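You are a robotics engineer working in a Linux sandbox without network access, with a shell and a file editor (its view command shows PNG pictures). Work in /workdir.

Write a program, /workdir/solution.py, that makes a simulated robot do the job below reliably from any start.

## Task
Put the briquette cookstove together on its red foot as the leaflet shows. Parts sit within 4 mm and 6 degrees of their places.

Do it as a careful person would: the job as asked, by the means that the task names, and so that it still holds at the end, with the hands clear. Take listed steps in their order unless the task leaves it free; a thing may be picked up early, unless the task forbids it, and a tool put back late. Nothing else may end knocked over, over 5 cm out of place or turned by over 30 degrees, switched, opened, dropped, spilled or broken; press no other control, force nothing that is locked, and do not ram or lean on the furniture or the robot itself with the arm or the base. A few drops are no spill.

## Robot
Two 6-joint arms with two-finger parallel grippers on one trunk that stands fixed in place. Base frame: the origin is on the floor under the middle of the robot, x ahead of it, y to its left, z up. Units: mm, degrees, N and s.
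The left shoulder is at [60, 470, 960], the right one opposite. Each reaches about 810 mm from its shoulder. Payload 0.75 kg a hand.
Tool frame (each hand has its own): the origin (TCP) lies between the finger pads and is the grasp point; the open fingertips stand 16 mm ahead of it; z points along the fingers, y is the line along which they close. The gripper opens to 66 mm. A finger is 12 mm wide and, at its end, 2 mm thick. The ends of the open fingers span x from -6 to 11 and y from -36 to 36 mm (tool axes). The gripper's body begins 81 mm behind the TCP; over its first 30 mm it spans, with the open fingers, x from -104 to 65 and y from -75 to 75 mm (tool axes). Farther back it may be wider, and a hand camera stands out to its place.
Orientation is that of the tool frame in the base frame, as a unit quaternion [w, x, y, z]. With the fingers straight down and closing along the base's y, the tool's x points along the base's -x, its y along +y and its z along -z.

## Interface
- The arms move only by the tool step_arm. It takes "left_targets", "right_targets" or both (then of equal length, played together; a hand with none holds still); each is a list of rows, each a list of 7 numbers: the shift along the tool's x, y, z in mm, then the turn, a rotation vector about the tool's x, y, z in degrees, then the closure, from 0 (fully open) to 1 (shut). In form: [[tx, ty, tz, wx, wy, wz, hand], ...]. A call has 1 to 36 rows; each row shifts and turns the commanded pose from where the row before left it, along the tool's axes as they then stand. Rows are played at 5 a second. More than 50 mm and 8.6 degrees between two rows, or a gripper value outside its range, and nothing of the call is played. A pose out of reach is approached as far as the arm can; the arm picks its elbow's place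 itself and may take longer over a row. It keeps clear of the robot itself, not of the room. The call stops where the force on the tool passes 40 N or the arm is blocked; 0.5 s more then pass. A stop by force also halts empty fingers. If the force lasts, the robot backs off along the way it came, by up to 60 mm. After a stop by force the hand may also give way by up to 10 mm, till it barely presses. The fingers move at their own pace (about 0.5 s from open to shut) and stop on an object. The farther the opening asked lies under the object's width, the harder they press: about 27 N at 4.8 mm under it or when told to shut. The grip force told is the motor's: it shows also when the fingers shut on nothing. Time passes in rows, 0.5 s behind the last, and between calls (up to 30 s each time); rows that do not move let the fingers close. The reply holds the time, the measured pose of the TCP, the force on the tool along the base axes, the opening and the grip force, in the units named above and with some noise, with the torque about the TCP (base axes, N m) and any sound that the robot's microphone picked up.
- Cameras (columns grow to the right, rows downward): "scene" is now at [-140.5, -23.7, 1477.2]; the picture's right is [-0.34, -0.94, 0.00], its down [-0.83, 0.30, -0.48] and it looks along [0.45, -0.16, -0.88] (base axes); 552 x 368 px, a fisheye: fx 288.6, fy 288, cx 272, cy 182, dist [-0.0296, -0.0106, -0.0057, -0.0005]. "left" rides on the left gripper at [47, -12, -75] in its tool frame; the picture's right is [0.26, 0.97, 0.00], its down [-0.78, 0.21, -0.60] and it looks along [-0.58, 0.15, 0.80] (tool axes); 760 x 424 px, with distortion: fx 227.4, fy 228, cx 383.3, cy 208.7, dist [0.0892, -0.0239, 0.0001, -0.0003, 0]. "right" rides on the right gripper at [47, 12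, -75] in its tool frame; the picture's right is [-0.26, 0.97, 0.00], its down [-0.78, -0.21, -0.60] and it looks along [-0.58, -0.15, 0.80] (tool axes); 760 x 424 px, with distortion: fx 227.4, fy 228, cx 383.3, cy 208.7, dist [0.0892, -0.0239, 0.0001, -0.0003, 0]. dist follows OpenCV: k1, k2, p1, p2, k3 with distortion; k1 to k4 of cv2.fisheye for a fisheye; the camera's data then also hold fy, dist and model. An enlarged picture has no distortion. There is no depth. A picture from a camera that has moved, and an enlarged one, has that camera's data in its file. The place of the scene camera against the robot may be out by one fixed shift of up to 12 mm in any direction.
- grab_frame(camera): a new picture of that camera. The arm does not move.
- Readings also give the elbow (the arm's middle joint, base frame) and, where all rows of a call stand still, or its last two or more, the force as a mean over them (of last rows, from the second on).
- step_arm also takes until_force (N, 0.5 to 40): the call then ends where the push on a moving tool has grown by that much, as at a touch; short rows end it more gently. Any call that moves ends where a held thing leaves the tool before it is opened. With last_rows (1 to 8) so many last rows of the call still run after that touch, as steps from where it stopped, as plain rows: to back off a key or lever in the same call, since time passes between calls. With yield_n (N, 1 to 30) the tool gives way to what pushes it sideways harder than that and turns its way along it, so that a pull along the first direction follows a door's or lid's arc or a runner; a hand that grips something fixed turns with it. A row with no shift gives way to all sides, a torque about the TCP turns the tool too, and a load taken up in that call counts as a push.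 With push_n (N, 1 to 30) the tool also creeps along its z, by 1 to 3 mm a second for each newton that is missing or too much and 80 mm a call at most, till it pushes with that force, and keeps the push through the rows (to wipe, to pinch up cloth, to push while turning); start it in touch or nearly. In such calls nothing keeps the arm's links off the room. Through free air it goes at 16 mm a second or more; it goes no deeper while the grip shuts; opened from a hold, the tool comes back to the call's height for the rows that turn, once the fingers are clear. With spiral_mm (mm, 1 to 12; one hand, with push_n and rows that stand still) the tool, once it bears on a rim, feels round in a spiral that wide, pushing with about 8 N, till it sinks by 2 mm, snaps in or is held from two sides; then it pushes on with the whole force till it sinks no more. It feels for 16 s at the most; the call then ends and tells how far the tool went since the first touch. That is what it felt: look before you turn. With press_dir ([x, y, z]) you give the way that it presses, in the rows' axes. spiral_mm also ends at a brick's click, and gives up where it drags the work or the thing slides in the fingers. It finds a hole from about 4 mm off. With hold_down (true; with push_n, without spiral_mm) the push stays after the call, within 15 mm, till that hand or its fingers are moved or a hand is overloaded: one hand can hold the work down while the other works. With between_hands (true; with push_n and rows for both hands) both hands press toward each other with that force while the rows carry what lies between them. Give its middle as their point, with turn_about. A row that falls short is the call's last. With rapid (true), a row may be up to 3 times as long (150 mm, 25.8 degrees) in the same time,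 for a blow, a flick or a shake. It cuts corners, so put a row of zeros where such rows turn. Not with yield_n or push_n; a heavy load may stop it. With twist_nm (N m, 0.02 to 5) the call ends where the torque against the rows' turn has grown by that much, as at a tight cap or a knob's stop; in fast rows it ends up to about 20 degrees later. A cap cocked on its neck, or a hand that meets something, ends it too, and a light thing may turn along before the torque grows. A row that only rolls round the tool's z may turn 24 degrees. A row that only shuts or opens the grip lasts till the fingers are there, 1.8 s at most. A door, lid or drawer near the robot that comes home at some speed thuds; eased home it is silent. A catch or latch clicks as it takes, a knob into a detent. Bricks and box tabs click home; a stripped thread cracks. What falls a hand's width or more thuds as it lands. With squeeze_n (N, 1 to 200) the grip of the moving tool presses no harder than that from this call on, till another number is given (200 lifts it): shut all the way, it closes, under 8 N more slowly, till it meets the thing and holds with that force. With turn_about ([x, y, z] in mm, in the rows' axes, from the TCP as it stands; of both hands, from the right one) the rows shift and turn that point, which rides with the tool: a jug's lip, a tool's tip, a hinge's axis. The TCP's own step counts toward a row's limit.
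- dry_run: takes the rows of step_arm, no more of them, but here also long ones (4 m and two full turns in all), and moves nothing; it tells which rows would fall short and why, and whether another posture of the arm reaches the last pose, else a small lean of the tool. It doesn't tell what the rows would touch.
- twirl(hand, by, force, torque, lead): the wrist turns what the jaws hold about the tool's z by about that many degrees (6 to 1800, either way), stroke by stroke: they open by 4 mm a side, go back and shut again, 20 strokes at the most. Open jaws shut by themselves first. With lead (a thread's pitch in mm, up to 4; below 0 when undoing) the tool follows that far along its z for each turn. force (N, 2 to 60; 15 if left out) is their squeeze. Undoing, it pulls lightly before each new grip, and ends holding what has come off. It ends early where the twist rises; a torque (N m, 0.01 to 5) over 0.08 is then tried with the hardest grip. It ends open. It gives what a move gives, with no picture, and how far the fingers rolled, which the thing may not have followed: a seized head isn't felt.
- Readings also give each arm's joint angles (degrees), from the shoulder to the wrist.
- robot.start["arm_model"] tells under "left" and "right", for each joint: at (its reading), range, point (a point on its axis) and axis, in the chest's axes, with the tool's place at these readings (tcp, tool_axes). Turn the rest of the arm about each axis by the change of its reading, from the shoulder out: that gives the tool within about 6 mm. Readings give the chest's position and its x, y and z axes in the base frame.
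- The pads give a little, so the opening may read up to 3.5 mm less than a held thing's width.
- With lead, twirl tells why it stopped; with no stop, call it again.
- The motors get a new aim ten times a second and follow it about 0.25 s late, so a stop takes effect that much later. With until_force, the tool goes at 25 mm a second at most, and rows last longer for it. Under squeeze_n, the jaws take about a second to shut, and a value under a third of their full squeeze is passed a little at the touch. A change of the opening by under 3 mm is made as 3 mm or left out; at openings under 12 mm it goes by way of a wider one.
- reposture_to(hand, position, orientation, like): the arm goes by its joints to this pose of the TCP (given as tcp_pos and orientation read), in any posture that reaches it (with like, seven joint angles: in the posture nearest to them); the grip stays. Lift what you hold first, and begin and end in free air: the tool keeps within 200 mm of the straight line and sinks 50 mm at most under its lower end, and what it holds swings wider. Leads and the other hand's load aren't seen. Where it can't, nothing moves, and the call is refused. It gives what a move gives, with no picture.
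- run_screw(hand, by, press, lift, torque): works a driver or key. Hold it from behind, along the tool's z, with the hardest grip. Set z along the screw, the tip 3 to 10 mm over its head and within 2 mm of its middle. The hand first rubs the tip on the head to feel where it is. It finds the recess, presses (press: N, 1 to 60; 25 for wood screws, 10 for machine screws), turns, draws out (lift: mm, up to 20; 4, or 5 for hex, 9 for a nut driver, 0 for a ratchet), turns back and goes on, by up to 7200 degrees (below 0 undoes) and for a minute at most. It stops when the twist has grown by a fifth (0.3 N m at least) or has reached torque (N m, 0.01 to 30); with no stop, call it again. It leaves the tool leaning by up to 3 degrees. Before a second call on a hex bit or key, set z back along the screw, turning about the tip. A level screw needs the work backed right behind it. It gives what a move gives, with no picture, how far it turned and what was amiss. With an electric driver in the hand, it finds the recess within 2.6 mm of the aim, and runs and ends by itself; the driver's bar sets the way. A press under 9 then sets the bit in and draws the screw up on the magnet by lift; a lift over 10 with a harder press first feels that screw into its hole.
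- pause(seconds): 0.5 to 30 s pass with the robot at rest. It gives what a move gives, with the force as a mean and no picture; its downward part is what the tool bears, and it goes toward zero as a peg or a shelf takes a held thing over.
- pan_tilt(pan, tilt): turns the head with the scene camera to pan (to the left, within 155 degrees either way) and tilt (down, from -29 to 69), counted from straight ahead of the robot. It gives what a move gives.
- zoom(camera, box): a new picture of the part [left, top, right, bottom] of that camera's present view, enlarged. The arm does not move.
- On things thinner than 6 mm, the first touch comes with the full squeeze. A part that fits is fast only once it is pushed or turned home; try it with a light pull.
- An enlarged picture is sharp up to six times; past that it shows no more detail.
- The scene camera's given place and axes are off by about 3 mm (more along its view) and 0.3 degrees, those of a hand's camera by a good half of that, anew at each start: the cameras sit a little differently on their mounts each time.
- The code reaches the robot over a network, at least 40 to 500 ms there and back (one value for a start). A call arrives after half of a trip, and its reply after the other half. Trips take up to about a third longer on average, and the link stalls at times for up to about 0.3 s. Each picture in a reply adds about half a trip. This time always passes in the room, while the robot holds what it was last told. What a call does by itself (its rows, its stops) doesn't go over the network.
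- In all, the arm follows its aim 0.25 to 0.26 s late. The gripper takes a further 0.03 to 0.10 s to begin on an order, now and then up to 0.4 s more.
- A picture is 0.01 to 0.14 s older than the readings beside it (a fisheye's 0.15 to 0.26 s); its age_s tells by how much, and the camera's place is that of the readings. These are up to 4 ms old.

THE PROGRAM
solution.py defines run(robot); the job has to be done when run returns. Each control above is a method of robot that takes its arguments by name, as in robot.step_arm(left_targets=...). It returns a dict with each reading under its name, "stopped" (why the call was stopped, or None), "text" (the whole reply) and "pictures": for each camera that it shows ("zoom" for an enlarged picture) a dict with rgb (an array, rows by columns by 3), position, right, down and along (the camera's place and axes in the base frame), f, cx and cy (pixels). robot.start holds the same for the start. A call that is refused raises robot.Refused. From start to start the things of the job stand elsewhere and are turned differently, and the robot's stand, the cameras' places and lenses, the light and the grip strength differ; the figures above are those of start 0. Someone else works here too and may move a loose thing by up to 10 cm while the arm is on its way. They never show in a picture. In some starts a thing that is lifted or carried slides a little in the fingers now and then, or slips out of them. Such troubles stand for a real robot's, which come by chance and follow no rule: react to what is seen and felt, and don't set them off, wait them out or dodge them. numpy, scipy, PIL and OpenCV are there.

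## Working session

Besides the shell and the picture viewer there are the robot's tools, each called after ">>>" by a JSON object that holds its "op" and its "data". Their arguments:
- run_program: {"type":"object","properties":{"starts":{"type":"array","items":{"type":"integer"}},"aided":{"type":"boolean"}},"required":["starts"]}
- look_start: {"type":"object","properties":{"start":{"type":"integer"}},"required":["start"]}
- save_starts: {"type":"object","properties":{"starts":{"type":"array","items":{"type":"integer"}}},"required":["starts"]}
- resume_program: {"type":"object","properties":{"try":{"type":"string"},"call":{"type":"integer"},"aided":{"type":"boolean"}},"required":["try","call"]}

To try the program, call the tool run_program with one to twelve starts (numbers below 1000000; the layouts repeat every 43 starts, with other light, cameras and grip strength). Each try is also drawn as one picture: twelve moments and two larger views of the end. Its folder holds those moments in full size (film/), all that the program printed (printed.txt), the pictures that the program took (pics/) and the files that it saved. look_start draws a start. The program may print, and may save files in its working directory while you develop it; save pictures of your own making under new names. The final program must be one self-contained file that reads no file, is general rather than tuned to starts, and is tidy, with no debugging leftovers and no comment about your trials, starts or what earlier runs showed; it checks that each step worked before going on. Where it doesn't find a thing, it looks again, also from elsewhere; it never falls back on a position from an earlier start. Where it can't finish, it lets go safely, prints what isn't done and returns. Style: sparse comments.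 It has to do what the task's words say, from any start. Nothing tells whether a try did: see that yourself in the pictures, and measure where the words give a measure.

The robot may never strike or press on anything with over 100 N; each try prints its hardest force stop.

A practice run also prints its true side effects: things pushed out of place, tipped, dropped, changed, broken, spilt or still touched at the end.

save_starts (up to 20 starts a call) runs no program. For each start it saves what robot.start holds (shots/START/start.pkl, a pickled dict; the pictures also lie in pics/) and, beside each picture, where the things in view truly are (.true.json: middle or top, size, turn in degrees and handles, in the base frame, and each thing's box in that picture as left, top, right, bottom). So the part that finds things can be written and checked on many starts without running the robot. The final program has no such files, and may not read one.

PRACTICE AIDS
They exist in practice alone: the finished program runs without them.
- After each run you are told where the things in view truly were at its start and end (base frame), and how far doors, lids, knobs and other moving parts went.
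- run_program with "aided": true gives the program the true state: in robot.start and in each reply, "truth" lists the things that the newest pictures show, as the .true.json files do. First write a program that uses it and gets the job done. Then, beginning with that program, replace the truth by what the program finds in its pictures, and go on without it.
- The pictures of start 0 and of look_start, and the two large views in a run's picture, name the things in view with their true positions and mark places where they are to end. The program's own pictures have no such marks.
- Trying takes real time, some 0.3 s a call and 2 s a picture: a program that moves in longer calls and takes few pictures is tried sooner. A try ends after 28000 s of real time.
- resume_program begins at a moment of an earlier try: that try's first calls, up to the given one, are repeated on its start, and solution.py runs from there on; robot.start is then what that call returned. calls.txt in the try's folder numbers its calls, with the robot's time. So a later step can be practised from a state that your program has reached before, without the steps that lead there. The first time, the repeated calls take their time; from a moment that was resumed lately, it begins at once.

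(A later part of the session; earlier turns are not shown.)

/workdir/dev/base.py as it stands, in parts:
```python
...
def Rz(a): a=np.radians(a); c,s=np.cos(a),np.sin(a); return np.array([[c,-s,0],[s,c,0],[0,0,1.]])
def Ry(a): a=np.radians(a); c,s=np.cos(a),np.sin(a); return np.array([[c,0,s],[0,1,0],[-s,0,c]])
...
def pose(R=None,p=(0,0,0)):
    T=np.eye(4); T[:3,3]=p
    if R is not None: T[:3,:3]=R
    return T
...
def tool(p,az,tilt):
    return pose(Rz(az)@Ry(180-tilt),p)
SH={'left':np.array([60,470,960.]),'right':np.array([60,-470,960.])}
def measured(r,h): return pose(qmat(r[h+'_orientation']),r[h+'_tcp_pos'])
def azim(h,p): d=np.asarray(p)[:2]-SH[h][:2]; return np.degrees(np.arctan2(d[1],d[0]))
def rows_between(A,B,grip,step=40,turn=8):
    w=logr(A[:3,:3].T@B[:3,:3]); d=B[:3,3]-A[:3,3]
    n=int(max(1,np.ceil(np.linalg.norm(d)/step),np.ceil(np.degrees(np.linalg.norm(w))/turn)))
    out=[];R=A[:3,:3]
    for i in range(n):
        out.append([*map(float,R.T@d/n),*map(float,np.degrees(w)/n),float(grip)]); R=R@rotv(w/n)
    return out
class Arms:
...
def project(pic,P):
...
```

View /workdir/pics/a.png

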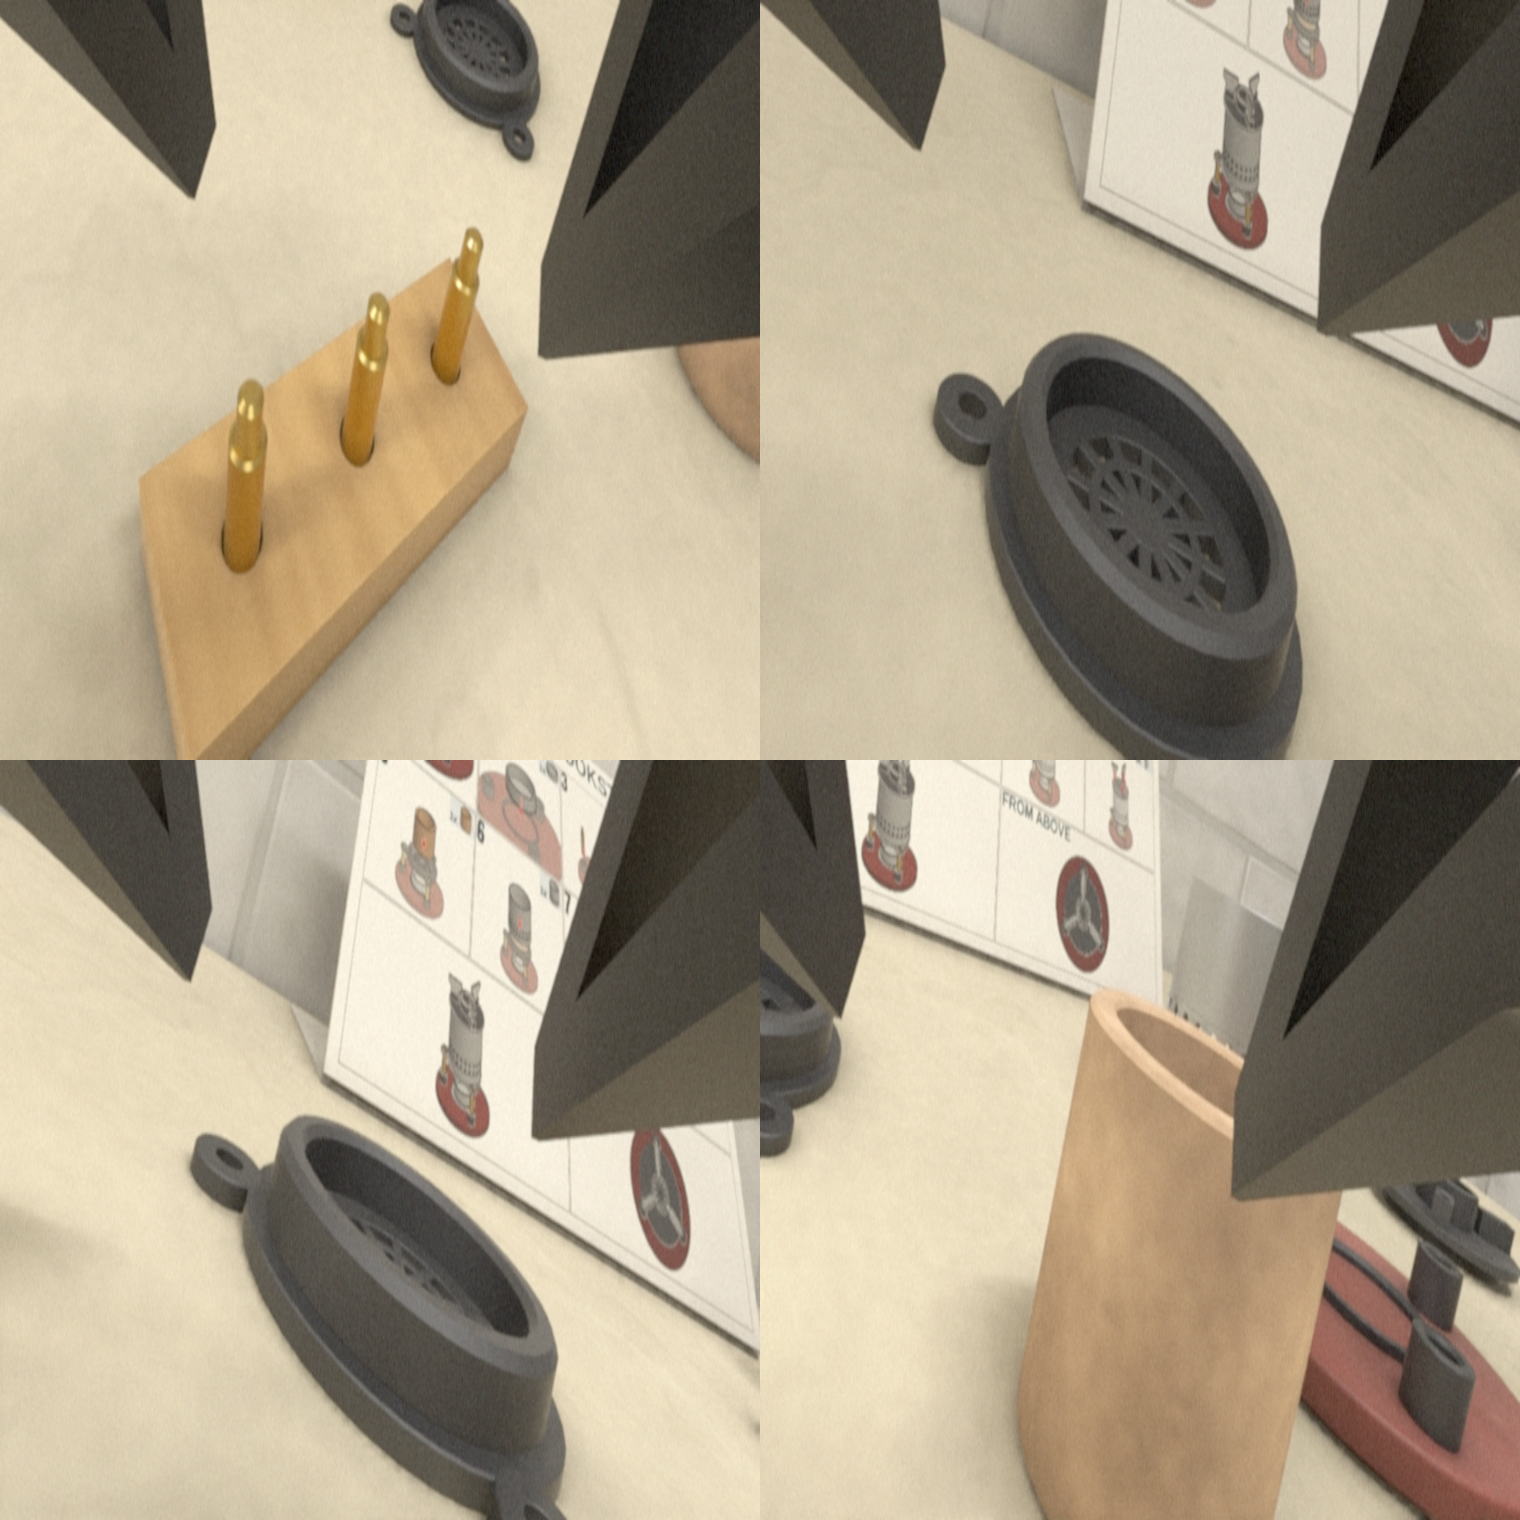

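View /workdir/pics/b.png

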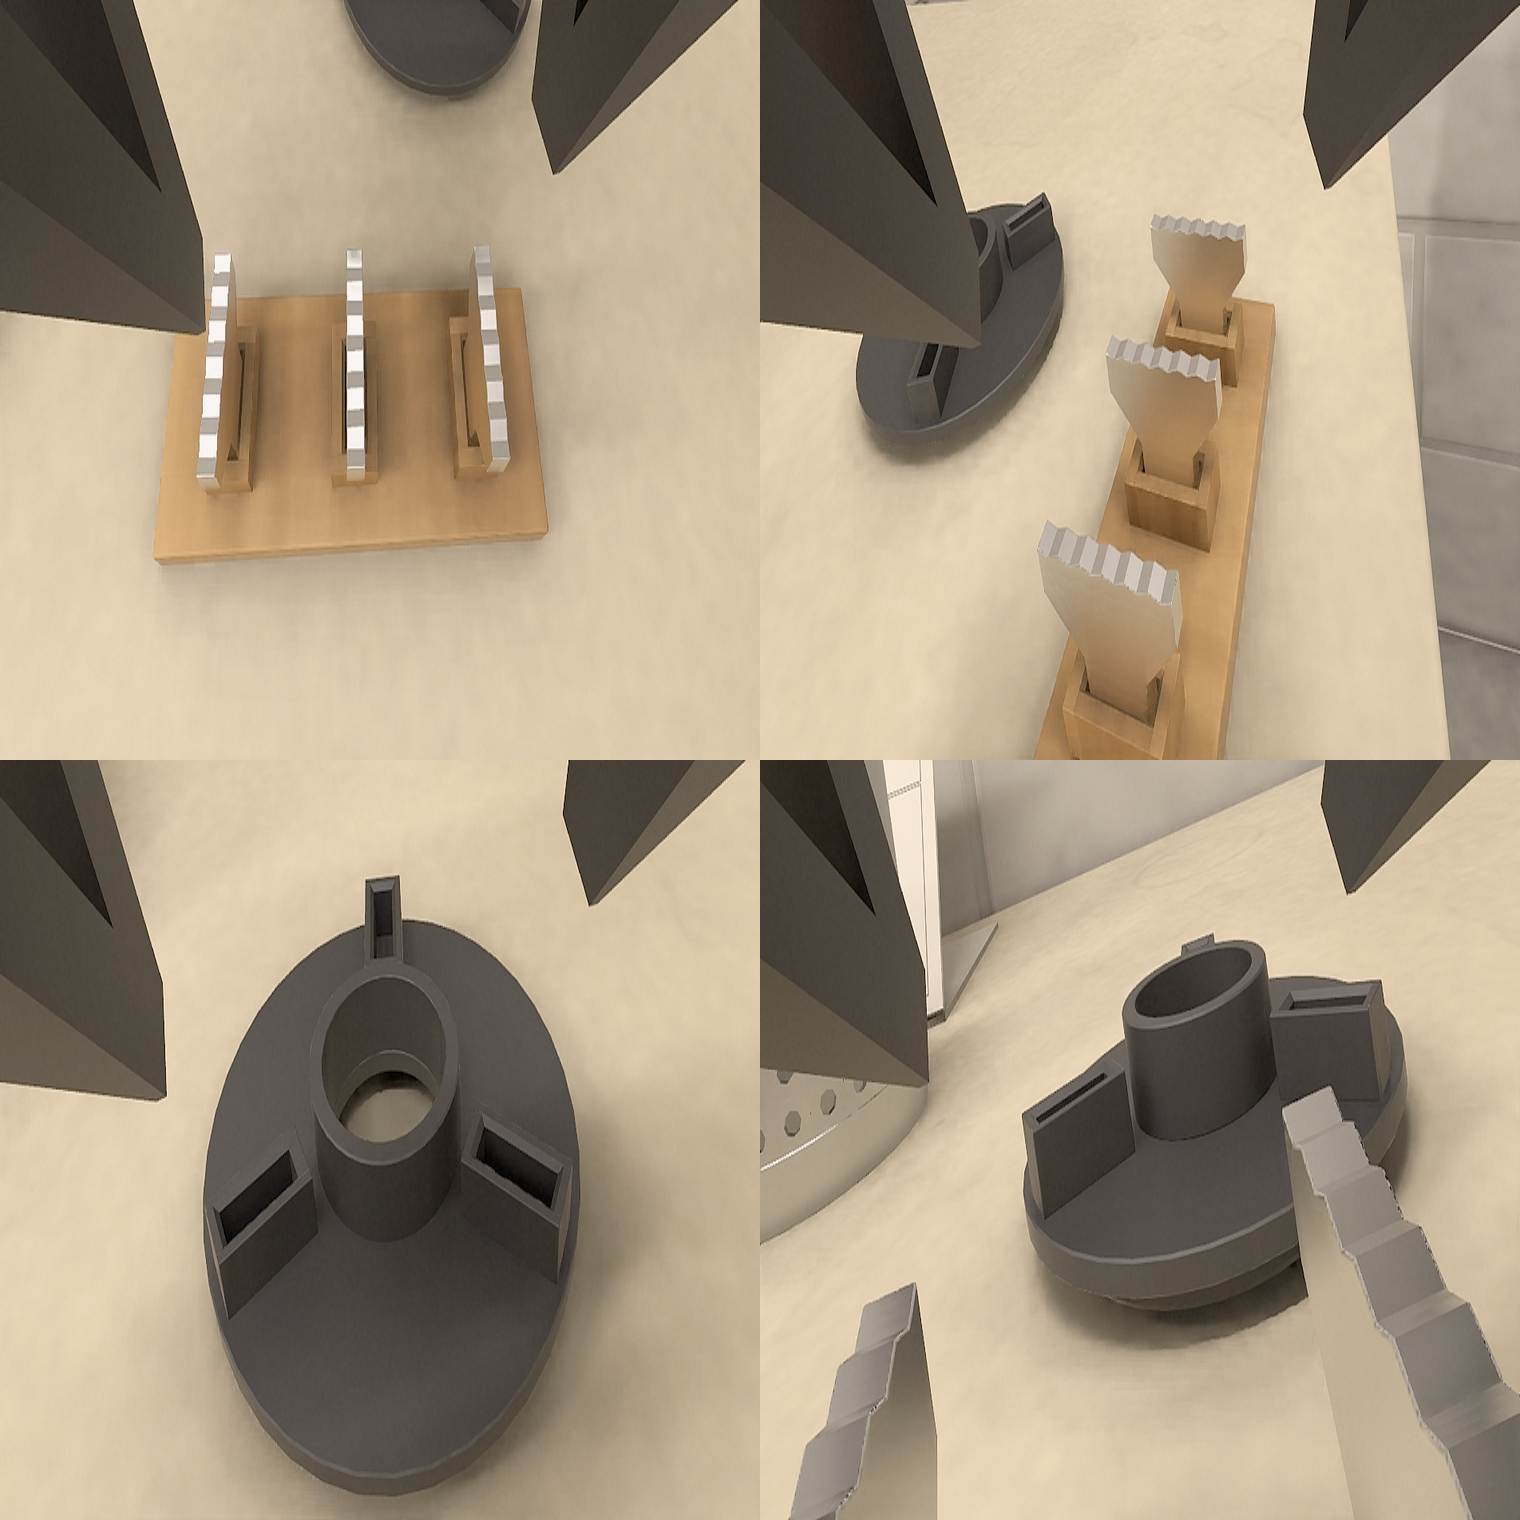

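View /workdir/pics/c.png

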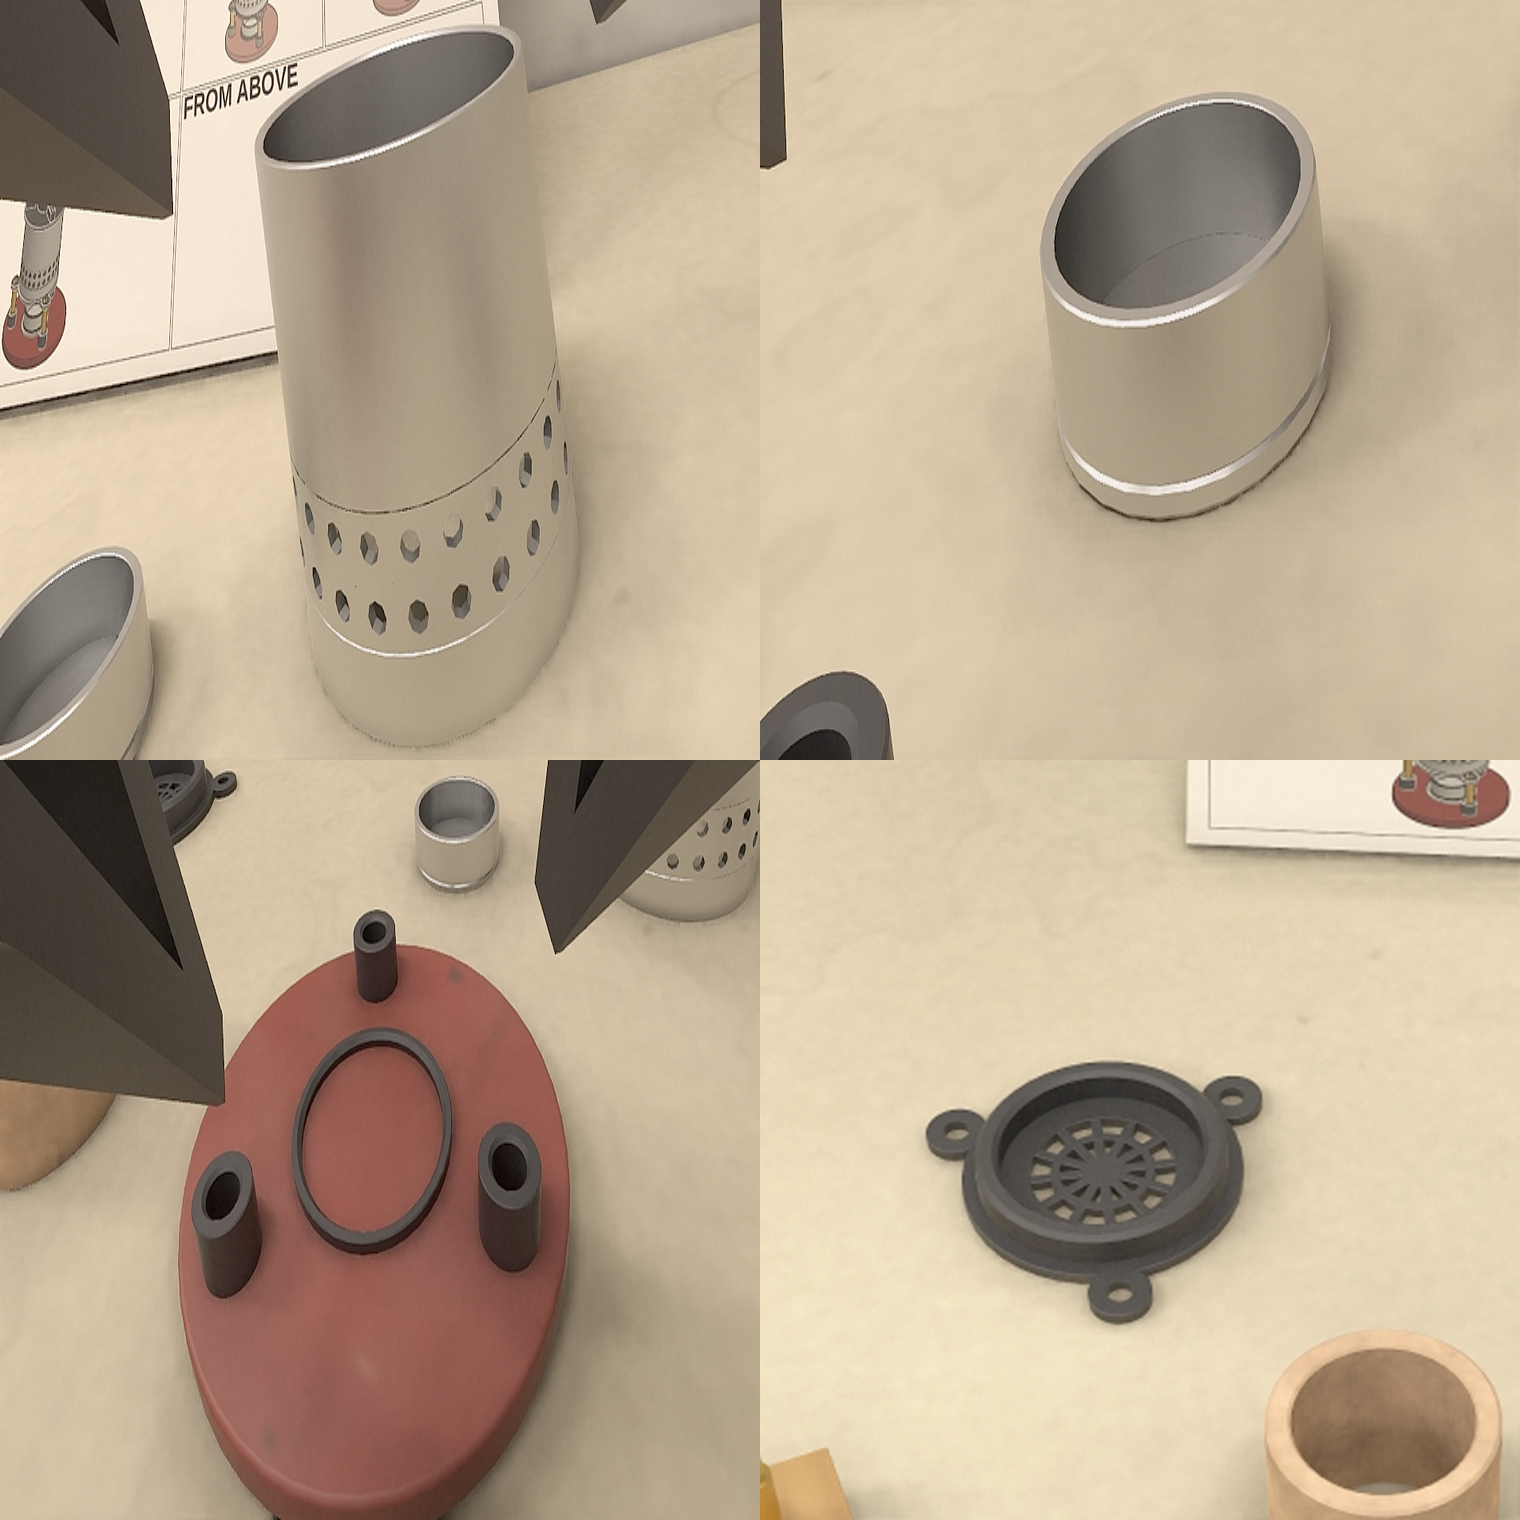

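```bash
cd /workdir && cat >> dev/base.py <<'E'
L1,L2,L3,BEND=305.9,300.,199.8,11.23
def fk(h,q):
    F=Rz(q[0])@Ry(q[1]+q[2]); W=SH[h]+L1*(Rz(q[0])@Ry(q[1]+BEND))[:,2]+L2*F[:,2]
    R=F@Rz(q[3])@Ry(q[4])@Rz(q[5])
    return pose(R,W+L3*R[:,2])
def ik(h,T):
    d=T[:3,3]-L3*T[:3,2]-SH[h]; D=np.linalg.norm(d)
    if D>=L1+L2: return None
    az=np.degrees(np.arctan2(d[1],d[0])); e=np.degrees(np.arctan2(np.hypot(*d[:2]),d[2]))
    a1=e-np.degrees(np.arccos((L1**2+D*D-L2**2)/(2*L1*D))); a2=e+np.degrees(np.arccos((L2**2+D*D-L1**2)/(2*L2*D)))
    M=(Rz(az)@Ry(a2)).T@T[:3,:3]
    return np.array([az,a1-BEND,a2-a1+BEND,*np.degrees([np.arctan2(M[1,2],M[0,2]),np.arccos(np.clip(M[2,2],-1,1)),np.arctan2(M[2,1],-M[2,0])])])
def joints(r,h):
    q=np.array(r[h+'_joint angles'])[[0,1,3,4,5,6]]
    return q*([-1,1,1,-1,1,-1] if h=='left' else 1)
def goq(A,h,qs,still=0,verbose=True,**kw):
    rows=[];T=A.cmd[h];q0=ik(h,T)
    for q in np.atleast_2d(qs):
        n=int(max(1,np.ceil(np.abs(q-q0).max()/5),np.ceil(np.linalg.norm(fk(h,q)[:3,3]-T[:3,3])/35)))
        for i in range(1,n+1):
            B=fk(h,q0+(q-q0)*i/n); rows+=rows_between(T,B,A.grip[h],48,8.4); T=B
        q0=q
    rows+=[[0]*6+[A.grip[h]]]*still
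    for i in range(0,len(rows),36): A.r=A.robot.step_arm(**{h+'_targets':rows[i:i+36]},**kw)
    A.cmd[h]=T; M=measured(A.r,h)
    if verbose: print(h,A.r['clock'],'dq',(joints(A.r,h)-q0).round(1),'err',(M[:3,3]-T[:3,3]).round(1),'F',A.r[h+'_wrist_force'],A.r['stopped'])
    return A.r
E
cat > dev/e2.py <<'E'
def run(robot):
    A=Arms(robot); t0=time.time(); log=[]
    for h in SH: print(joints(A.r,h),ik(h,A.cmd[h]).round(1))
    def rec(h,tag): log.append((tag,h,ik(h,A.cmd[h]),joints(A.r,h),measured(A.r,h),A.r[h+'_wrist_force'],A.r['clock']))
    for h,T in (('left',tool((520,50,900),-42,30)),('right',tool((420,-400,900),10,0))):
        q=ik(h,T); goq(A,h,q,2); rec(h,'init')
        for k in list(range(1,9))+list(range(7,-9,-1))+list(range(-7,1)):
            goq(A,h,q+k*0.2,0,False); rec(h,'stair')
        for k in (2,0,-2,0,1,0,5,0,-5,0):
            goq(A,h,q+k,0,False); rec(h,'step')
            A.r=robot.pause(seconds=1); rec(h,'wait')
        for amp in (1.5,-1.5):
            goq(A,h,q+3*np.sign(amp),0,False)
            goq(A,h,[q+amp*(-1)**(i//2)*(1-(i//2)/8) for i in range(16)]+[q],1,False); rec(h,'dither')
    print('real',time.time()-t0); t0=time.time()
    goq(A,'left',ik('left',tool((350,400,1000),-10,0)))
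    goq(A,'right',ik('right',tool((600,-170,960),25,45)),2)
    pic=robot.grab_frame(camera='right')['pictures']['right']
    zs=[]
    for x in range(200,560,110):
        for y in range(90,330,62):
            zs.append(robot.zoom(camera='right',box=[x,y,x+126,y+70])['pictures']['zoom'])
    print('real',time.time()-t0)
    pickle.dump((log,pic,zs),open('log.pkl','wb'))
E
cat dev/base.py dev/e2.py > solution.py
```

```text
(no output)
```

>>> {"op": "run_program", "data": {"starts": [4]}}

```text
start 4: the program ran to its end; ended at 142 s after 133 calls; force stops 0; side effects: none; picture: runs/005_start4/film.png
truly, at the start (base frame, mm): stove foot middle [464.0, -180.0, 756.0], turned 173.0 degrees; ash cup middle [627.0, -168.0, 751.0], turned -47.0 degrees; pillar middle [386.0, 282.0, 778.0], turned -66.0 degrees; pillar middle [424.0, 194.0, 778.0], turned -66.0 degrees; grate middle [612.0, 95.0, 749.0], turned -140.0 degrees; clay liner middle [437.0, -3.0, 776.0], turned 40.0 degrees; stove jacket middle [664.0, -298.0, 790.0], turned -157.0 degrees; top ring middle [540.0, -465.0, 755.0], turned -101.0 degrees; pot rest middle [403.0, -364.0, 770.0], turned -92.0 degrees; pot rest middle [401.0, -412.0, 770.0], turned -92.0 degrees; pot rest middle [399.0, -460.0, 770.0], turned -92.0 degrees; pillar block middle [405.0, 238.0, 753.0], turned -66.0 degrees; slotted holder middle [401.0, -412.0, 751.0], turned -92.0 degrees
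truly, at the end (base frame, mm): stove foot middle [464.0, -180.0, 756.0], turned 173.0 degrees; ash cup middle [627.0, -168.0, 751.0], turned -47.0 degrees; pillar middle [386.0, 282.0, 778.0], turned -66.0 degrees; pillar middle [424.0, 194.0, 778.0], turned -66.0 degrees; grate middle [612.0, 95.0, 749.0], turned -140.0 degrees; clay liner middle [437.0, -3.0, 776.0], turned 40.0 degrees; stove jacket middle [664.0, -298.0, 790.0], turned -157.0 degrees; top ring middle [540.0, -465.0, 755.0], turned -101.0 degrees; pot rest middle [403.0, -364.0, 770.0], turned -92.0 degrees; pot rest middle [401.0, -412.0, 770.0], turned -92.0 degrees; pot rest middle [399.0, -460.0, 770.0], turned -92.0 degrees; pillar block middle [405.0, 238.0, 753.0], turned -66.0 degrees; leaflet middle [877.0, -132.0, 873.0], turned -93.0 degrees; slotted holder middle [401.0, -412.0, 751.0], turned -92.0 degrees
[-53.9  26.4  65.9  -0.   88.6 -53.7] [-53.8  26.4  65.8  -0.1  88.7 -53.7]
[40.2  7.  93.8  0.1 80.  40.2] [40.3  7.  93.7  0.  80.  40.3]
left 3.2 dq [-0.2 -0.5 -0.5 -0.   0.5 -0.5] err [-1.  -2.7  7.9] F [-0.2, -0.4, 2.4] None
right 71.1 dq [ 0.3 -0.6 -0.5  0.7  0.2 -0.1] err [1.5 4.5 5.8] F [1.2, 1.0, 3.9] None
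real 76.80464959144592
left 137.1 dq [ 0.3  0.8 -0.3 -0.9 -0.6  0.9] err [ 3.4 -2.9 -2.5] F [7.6, -2.8, 0.5] None
right 139.9 dq [-0.2 -0.8  0.9  0.7  0.2 -0.6] err [-3.7 -2.6  2. ] F [-7.7, -5.2, -0.3] None
real 12.429371356964111
```

```bash
cd /workdir; python3 -c "
import pickle,numpy as np,cv2
from PIL import Image
np.set_printoptions(suppress=True,linewidth=200,precision=1,floatmode='fixed')
log,pic,zs=pickle.load(open('runs/005_start4/log.pkl','rb'))
import sys; sys.path.insert(0,'dev'); from base import *
for tag,h,qc,qm,M,F,t in log:
    if tag=='init': q0=qc; print(h,q0)
    if tag=='wait' or (h=='right' and tag=='stair'): continue
    print(tag,'%5.1f'%(qc-q0)[0],(ik(h,M)-q0),'err',M[:3,3]-fk(h,qc)[:3,3],F)
Image.fromarray(pic['rgb'][::-1,::-1]).save('pics/a.png')
"
```

```text
left [-42.5  38.9  67.2   0.3  43.9  -0.7]
init   0.0 [-0.3 -0.5 -0.4  0.0  0.5 -0.6] err [-1.0 -2.7  7.9] [-0.2, -0.4, 2.4]
stair   0.2 [ 0.0 -0.3 -0.4 -0.2  0.4  0.4] err [ 0.2 -3.8  9.2] [2.2, -2.2, 3.9]
stair   0.4 [ 0.3 -0.0  0.2 -0.2  0.7  0.8] err [-1.3 -2.1  5.5] [-8.7, 6.3, 0.0]
stair   0.6 [0.5 0.0 0.3 0.1 0.4 0.9] err [ 0.4 -3.2  8.5] [1.2, -2.1, 2.8]
stair   0.8 [0.7 0.1 0.4 0.5 0.8 0.6] err [ 0.6 -3.6 10.2] [1.0, -1.7, 2.2]
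stair   1.0 [0.9 0.5 0.5 0.6 1.1 0.8] err [ 0.2 -3.7  8.6] [-0.9, 0.3, 2.3]
stair   1.2 [1.0 0.6 0.8 0.9 1.2 0.9] err [ 0.2 -3.9  9.3] [-0.1, -0.4, 2.7]
stair   1.4 [1.3 0.9 0.8 1.0 1.6 1.3] err [ 0.5 -3.9  9.0] [1.1, -2.0, 2.1]
stair   1.6 [1.4 1.1 1.1 1.4 1.8 1.1] err [ 0.3 -3.9  8.7] [-0.5, -0.3, 2.3]
stair   1.4 [1.5 1.2 1.0 1.4 1.9 1.3] err [1.0 0.0 4.3] [2.1, -1.4, 2.4]
stair   1.2 [1.4 1.2 1.0 0.8 1.7 1.2] err [0.6 1.5 0.6] [-3.8, 3.3, 1.3]
stair   1.0 [1.2 1.2 1.0 0.7 1.6 1.1] err [-0.7  2.5 -2.9] [-1.3, 1.4, 0.0]
stair   0.8 [1.0 1.2 1.0 0.5 1.2 1.0] err [-1.2  2.7 -5.8] [-3.3, 2.8, -1.1]
stair   0.6 [0.7 1.2 0.9 0.6 0.9 0.6] err [-1.4  2.9 -8.5] [-6.0, 6.8, -2.1]
stair   0.4 [0.5 1.2 0.5 0.4 1.0 0.4] err [ -1.5   3.3 -10.6] [-3.0, 4.5, -2.2]
stair   0.2 [0.3 1.2 0.5 0.4 0.7 0.1] err [ -2.2   3.8 -13.8] [-1.7, 1.9, -2.2]
stair   0.0 [ 0.2  1.2  0.2 -0.1  0.6  0.0] err [ -2.0   3.9 -15.0] [-3.4, 3.4, -3.4]
stair  -0.2 [-0.0  1.2 -0.2 -0.2  0.1 -0.0] err [ -0.2   3.0 -15.3] [3.5, -3.1, -1.7]
stair  -0.4 [-0.2  1.2 -0.2 -0.6 -0.1 -0.1] err [ -1.4   3.7 -19.0] [0.2, -0.1, -3.3]
stair  -0.6 [-0.4  1.2 -0.6 -0.6  0.2 -0.3] err [ -1.4   4.3 -20.5] [-0.3, 1.3, -4.3]
stair  -0.8 [-0.6  1.1 -0.6 -1.0 -0.1 -0.5] err [ -2.2   4.4 -23.6] [-0.5, 0.8, -4.2]
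stair  -1.0 [-0.8  0.9 -0.8 -1.3 -0.5 -0.5] err [ -1.6   3.9 -23.2] [-1.0, 1.5, -3.4]
stair  -1.2 [-1.0  0.7 -1.1 -1.4 -0.9 -0.7] err [ -0.8   3.1 -21.7] [2.9, -1.8, -3.2]
stair  -1.4 [-1.1  0.6 -1.2 -1.7 -0.9 -0.9] err [ -1.0   4.4 -24.1] [-0.7, 0.0, -4.3]
stair  -1.6 [-1.4  0.2 -1.3 -1.8 -1.3 -1.1] err [ -0.9   4.0 -22.7] [0.9, -0.5, -3.4]
stair  -1.4 [-1.4  0.1 -1.3 -1.9 -1.3 -1.2] err [ -2.0   0.7 -18.2] [1.9, -3.0, -2.8]
stair  -1.2 [-1.3  0.2 -1.4 -1.5 -1.1 -1.0] err [ -2.0  -1.0 -14.2] [1.9, -1.7, -2.4]
stair  -1.0 [-1.1  0.1 -1.2 -1.4 -1.2 -0.8] err [ -1.3  -2.3 -10.0] [6.7, -6.9, -0.1]
stair  -0.8 [-1.0  0.2 -1.4 -1.2 -0.6 -0.7] err [-1.1 -2.6 -7.0] [5.0, -5.8, -0.9]
stair  -0.6 [-0.8  0.1 -1.0 -0.9 -0.8 -0.6] err [-0.4 -2.7 -4.4] [7.1, -7.2, 0.8]
stair  -0.4 [-0.4  0.0 -0.8 -1.0 -0.6 -0.1] err [ 0.4 -2.2 -2.0] [5.9, -5.9, 0.6]
stair  -0.2 [-0.4  0.0 -0.7 -0.4 -0.2 -0.2] err [-0.2 -3.5  1.0] [5.3, -5.1, 1.9]
stair   0.0 [-0.2  0.0 -0.5 -0.4  0.1  0.1] err [-0.6 -3.4  2.8] [1.5, -3.0, 0.3]
step   2.0 [1.8 1.2 1.8 1.6 1.4 1.8] err [ 1.2 -4.7 10.4] [0.9, -1.5, 2.5]
step   0.0 [ 0.3  1.4  0.1 -0.2  0.7  0.5] err [ -1.7   4.5 -17.4] [-2.5, 2.8, -2.5]
step  -2.0 [-1.8 -0.2 -1.7 -2.0 -1.4 -1.8] err [ -1.2   4.3 -23.4] [-0.6, 0.3, -3.9]
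step   0.0 [-0.2 -0.3 -1.1 -0.3  0.5 -0.4] err [ 0.7 -4.4  9.7] [0.2, 0.4, 1.6]
step   1.0 [0.9 0.5 0.1 0.4 1.3 1.2] err [ 0.9 -4.8 10.4] [1.0, -1.7, 2.4]
step   0.0 [ 0.2  0.7  0.0 -0.3  0.8  0.3] err [-1.1  3.5 -8.6] [-5.0, 3.8, -1.0]
step   5.0 [4.7 4.4 4.4 4.5 4.9 4.9] err [ 1.2 -6.4  9.1] [1.5, -2.5, 2.3]
step   0.0 [ 0.2  1.7  0.5 -0.3  0.5  0.5] err [ -3.2   5.5 -22.5] [-1.3, 0.8, -4.2]
step  -5.0 [-4.9 -3.3 -4.5 -4.4 -4.6 -5.3] err [  0.5   2.8 -24.2] [0.8, 0.5, -3.3]
step   0.0 [-0.2 -0.7 -0.4 -0.4 -0.1 -0.2] err [-0.1 -3.9 10.0] [0.3, -1.2, 3.1]
dither   0.0 [-0.1  0.8 -0.3 -0.3  0.2 -0.1] err [-1.1 -0.9 -7.1] [4.6, -4.6, 0.2]
dither   0.0 [-0.0  0.6 -0.1 -0.1  0.3 -0.2] err [-1.5  0.5 -7.0] [2.1, -2.1, 0.1]
right [ 11.0   8.9 110.5  -0.0  60.6   1.0]
init   0.0 [ 0.3 -0.6 -0.5  0.7  0.3 -0.0] err [1.5 4.5 5.8] [1.2, 1.0, 3.9]
step   2.0 [1.7 1.3 1.8 2.3 1.5 1.5] err [4.0 0.1 5.0] [1.6, -0.1, 2.4]
step   0.0 [ 0.1  1.3  0.8  0.8  0.1 -0.3] err [ -6.8   1.5 -11.6] [-0.1, 0.1, -3.5]
step  -2.0 [-2.0 -0.7 -1.2 -1.2 -1.8 -2.3] err [ -6.5   1.6 -12.7] [0.4, 0.2, -3.8]
step   0.0 [-0.4 -0.7  0.1  0.6 -0.7 -0.7] err [ 2.6 -0.2  4.4] [0.3, -0.1, 2.9]
step   1.0 [0.6 0.2 0.9 1.6 0.6 0.5] err [3.2 0.1 5.3] [0.5, 0.2, 2.1]
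step   0.0 [ 0.0  0.4  0.8  0.9  0.1 -0.4] err [-6.0  1.9 -6.0] [-2.0, -0.5, -3.4]
step   5.0 [4.7 4.2 4.8 5.4 4.4 4.2] err [4.7 0.8 4.7] [0.7, -0.8, 2.3]
step   0.0 [0.1 1.1 0.8 0.9 0.1 0.0] err [ -6.9   2.4 -10.5] [-0.7, 1.0, -4.1]
step  -5.0 [-4.8 -3.8 -4.0 -4.0 -4.9 -5.2] err [ -5.7   3.6 -14.3] [0.1, -0.4, -3.7]
step   0.0 [-0.3 -0.5 -0.3  0.4 -0.4 -0.6] err [3.8 0.1 4.5] [1.2, 0.7, 1.7]
dither   0.0 [-0.1  0.2  0.3  0.4 -0.2 -0.4] err [-1.6  0.5 -2.9] [2.1, -0.3, -0.5]
dither   0.0 [-0.1  0.1  0.3  0.5  0.1 -0.1] err [-2.5  0.4 -2.1] [-2.0, -0.7, -0.5]
```

View /workdir/pics/a.png

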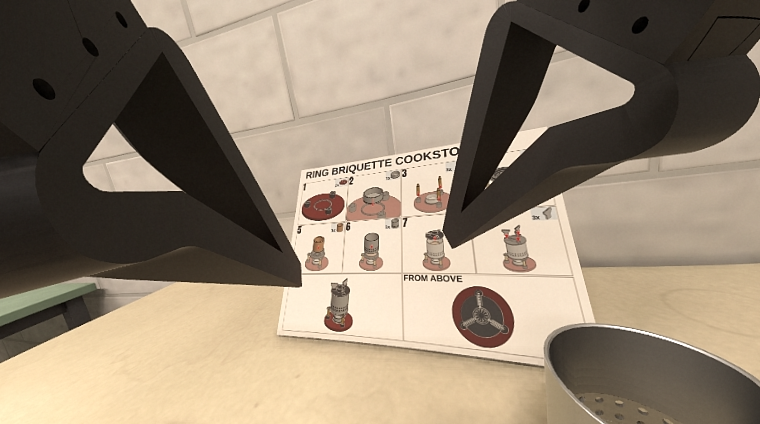

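```bash
cd /workdir; python3 -c "
import pickle,numpy as np,cv2
from PIL import Image
log,pic,zs=pickle.load(open('runs/005_start4/log.pkl','rb'))
f=zs[0]['f']
x0=min(-z['cx'] for z in zs); y0=min(-z['cy'] for z in zs)
C=np.zeros((2400,3400,3),np.uint8)
for z in zs:
    k=f/z['f']; im=cv2.resize(z['rgb'],None,fx=k,fy=k)
    x=int(round(-z['cx']*k-x0)); y=int(round(-z['cy']*k-y0)); C[y:y+im.shape[0],x:x+im.shape[1]]=im[:2400-y,:3400-x]
def crop(u,v,w,h):
    u=759-u;v=423-v
    x=int((u-pic['cx'])/pic['f']*f*0.985-x0); y=int((v-pic['cy'])/pic['f']*f*0.985-y0)
    return cv2.resize(C[max(0,y-h):y+h,max(0,x-w):x+w][::-1,::-1],(4*w,4*h),interpolation=cv2.INTER_CUBIC)
Image.fromarray(np.hstack([crop(338,304,110,200),crop(522,240,170,200),crop(482,316,190,200)])).save('pics/a.png')
"
```

```text
Traceback (most recent call last):
  File "<string>", line 10, in <module>
    x=int(round(-z['cx']*k-x0)); y=int(round(-z['cy']*k-y0)); C[y:y+im.shape[0],x:x+im.shape[1]]=im[:2400-y,:3400-x]
                                                              ~^^^^^^^^^^^^^^^^^^^^^^^^^^^^^^^^^
ValueError: could not broadcast input array from shape (423,761,3) into shape (423,0,3)
```

View /workdir/pics/a.png

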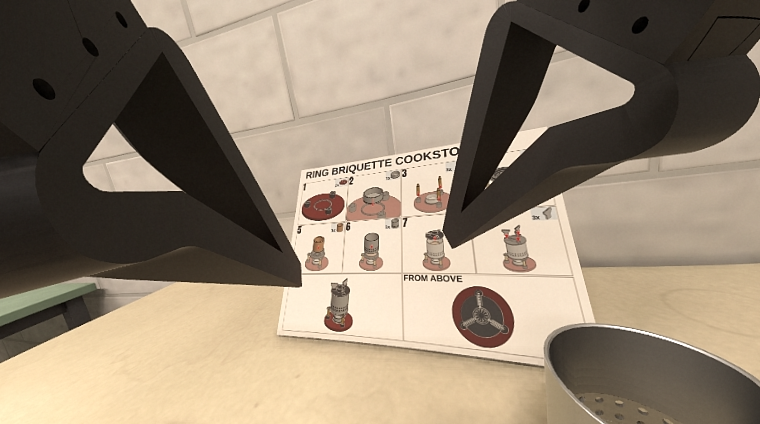

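```bash
cd /workdir; python3 -c "
import pickle,numpy as np,cv2
from PIL import Image
log,pic,zs=pickle.load(open('runs/005_start4/log.pkl','rb'))
print([(z['f'],z['cx'],z['cy']) for z in zs])
f=1400
def crop(u,v,w,h):
    u=759-u;v=423-v
    a=(u-pic['cx'])/pic['f']*0.98; b=(v-pic['cy'])/pic['f']*0.98
    X,Y=np.meshgrid(a-np.arange(-2*w,2*w)/2/f,b-np.arange(-2*h,2*h)/2/f)
    out=np.zeros(X.shape+(3,),np.uint8)
    for z in zs:
        mx=(X*z['f']+z['cx']).astype('f4'); my=(Y*z['f']+z['cy']).astype('f4')
        ok=(mx>1)&(mx<758)&(my>1)&(my<420)
        out[ok]=cv2.remap(z['rgb'],mx,my,cv2.INTER_CUBIC)[ok]
    return out
Image.fromarray(np.hstack([crop(338,304,110,200),crop(522,240,170,200),crop(482,316,190,200)])).save('pics/a.png')
"
```

```text
[(1388.9, 1084.6, 704.6), (1387.2, 1087.5, 341.0), (1388.9, 1087.8, -30.8), (1393.9, 1085.1, -391.8), (1386.1, 441.1, 709.8), (1379.0, 441.1, 341.0), (1381.5, 441.2, -31.2), (1390.7, 441.1, -398.5), (1390.5, -208.5, 707.4), (1380.7, -207.1, 340.9), (1385.6, -208.9, -31.2), (1397.2, -209.6, -395.8), (1410.8, -842.7, 701.9), (1419.4, -855.6, 341.3), (1419.4, -854.3, -30.4), (1410.8, -840.2, -386.9)]
```

View /workdir/pics/a.png

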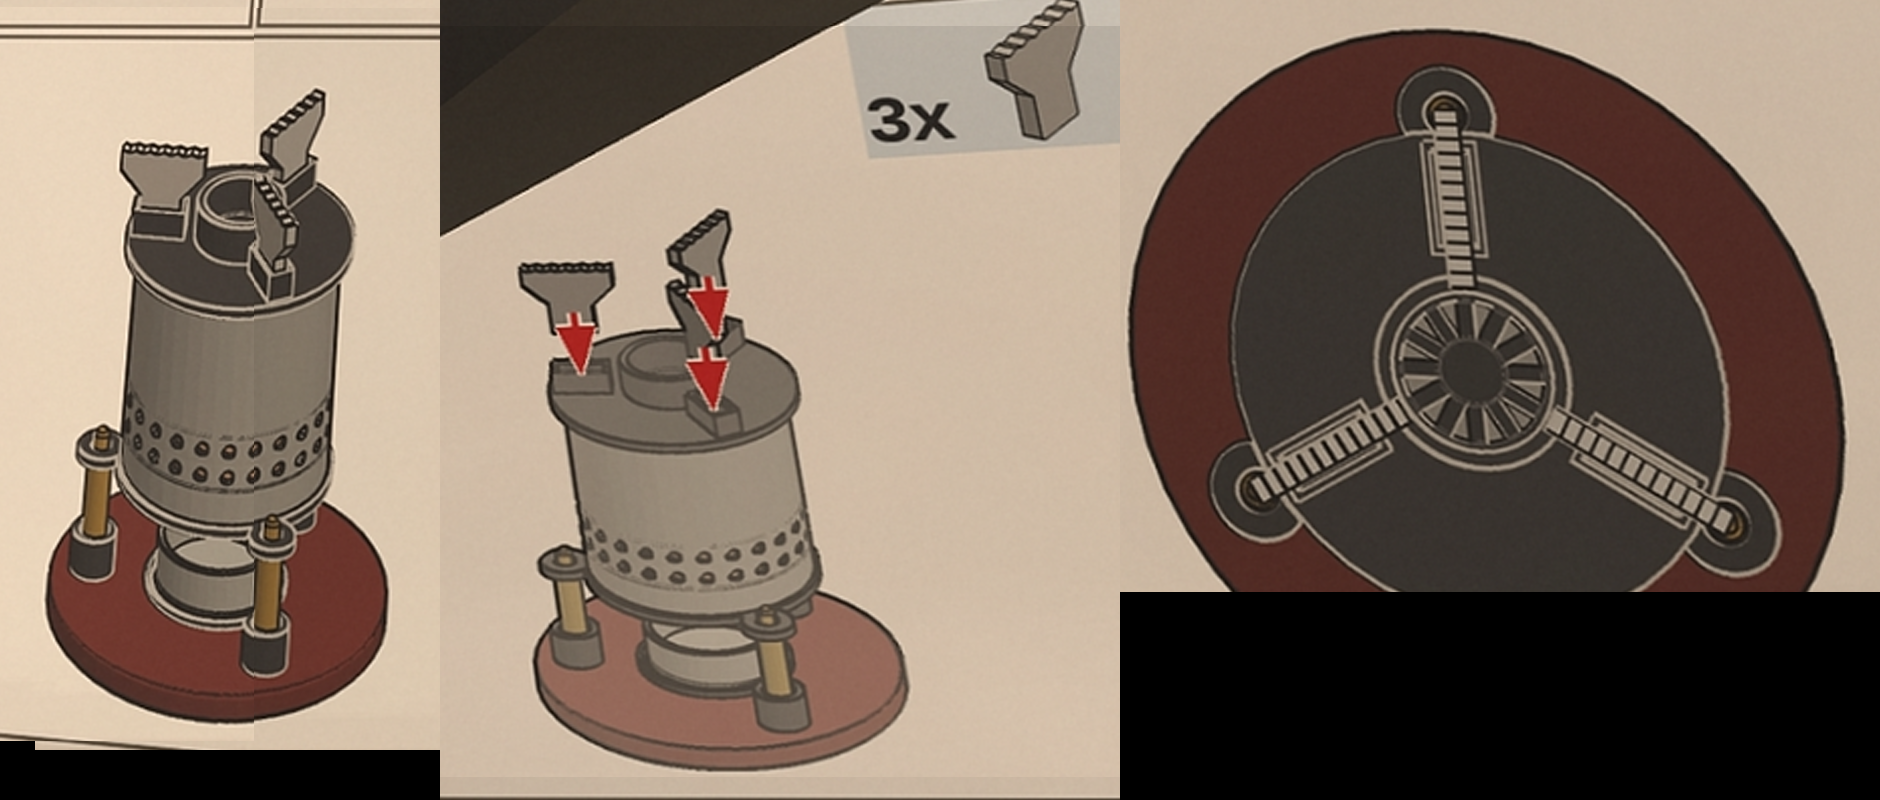

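```bash
cd /workdir && cat > dev/e3.py <<'E'
def run(robot):
    A=Arms(robot); out={}
    def zoomat(cam,p,w):
        pic=robot.grab_frame(camera=cam)['pictures'][cam]; c=project(pic,np.array(p,float))[0]
        return pic,robot.zoom(camera=cam,box=[int(c[0]-w),int(c[1]-w),int(c[0]+w),int(c[1]+w)])['pictures']['zoom']
    def servo(h,T,n=3):
        qt=ik(h,T); qc=qt.copy(); goq(A,h,qc,0,False)
        for i in range(n):
            qc=qc+(qt-joints(A.r,h)); goq(A,h,qc,0,False)
        print('servo',(measured(A.r,h)[:3,3]-T[:3,3]).round(1),A.r[h+'_wrist_force'],A.r['stopped'])
    def grip(h,g):
        A.grip[h]=g; A.r=robot.step_arm(**{h+'_targets':[[0]*6+[g]]*3}); print('grip',g,A.r[h+'_opening'],A.r[h+'_gripper_force'])
    robot.pan_tilt(pan=0,tilt=48)
    for h,p in (('left',(420,420,880)),('right',(330,-250,900))):
        goq(A,h,ik(h,tool(p,azim(h,p),0)),2)
        for g in (0,.15,.3,.45,.6,.75,.82,.9,.95,1):
            grip(h,g); out[h,g]=(A.r[h+'_opening'],robot.grab_frame(camera=h)['pictures'][h])
        grip(h,0)
    for k,az in enumerate((0,60,90,-60,-90)):
        goq(A,'right',ik('right',tool((450,-150,980),40+az,0)),2)
        out['side',k]=(measured(A.r,'right'),zoomat('scene',(450,-150,1060),60)[1])
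    s=np.array([456.4,-241.5,0])
    goq(A,'right',ik('right',tool(s+[0,0,860],30,0)))
    servo('right',tool(s+[0,0,800],30,0))
    out['pre']=zoomat('scene',(464,-180,780),35)[1]
    servo('right',tool(s+[0,0,776],30,0))
    out['at']=zoomat('scene',(464,-180,780),35)[1]
    grip('right',1)
    T=A.cmd['right'].copy()
    for dz in (10,20,30,40,50,30,10,0):
        goq(A,'right',ik('right',pose(T[:3,:3],T[:3,3]+[0,0,dz])),3)
        if dz==50: out['lift']=zoomat('scene',(464,-180,780),35)[1]
    goq(A,'right',ik('right',pose(T[:3,:3],T[:3,3]+[-50,-20,0])),3)
    goq(A,'right',ik('right',pose(Rz(-40)@T[:3,:3],T[:3,3]+[-110,-20,0])),3)
    grip('right',0)
    goq(A,'right',ik('right',pose(Rz(-40)@T[:3,:3],T[:3,3]+[-110,-20,150])),3)
    pickle.dump(out,open('log.pkl','wb'))
E
cat dev/base.py dev/e3.py > solution.py
```

```text
(no output)
```

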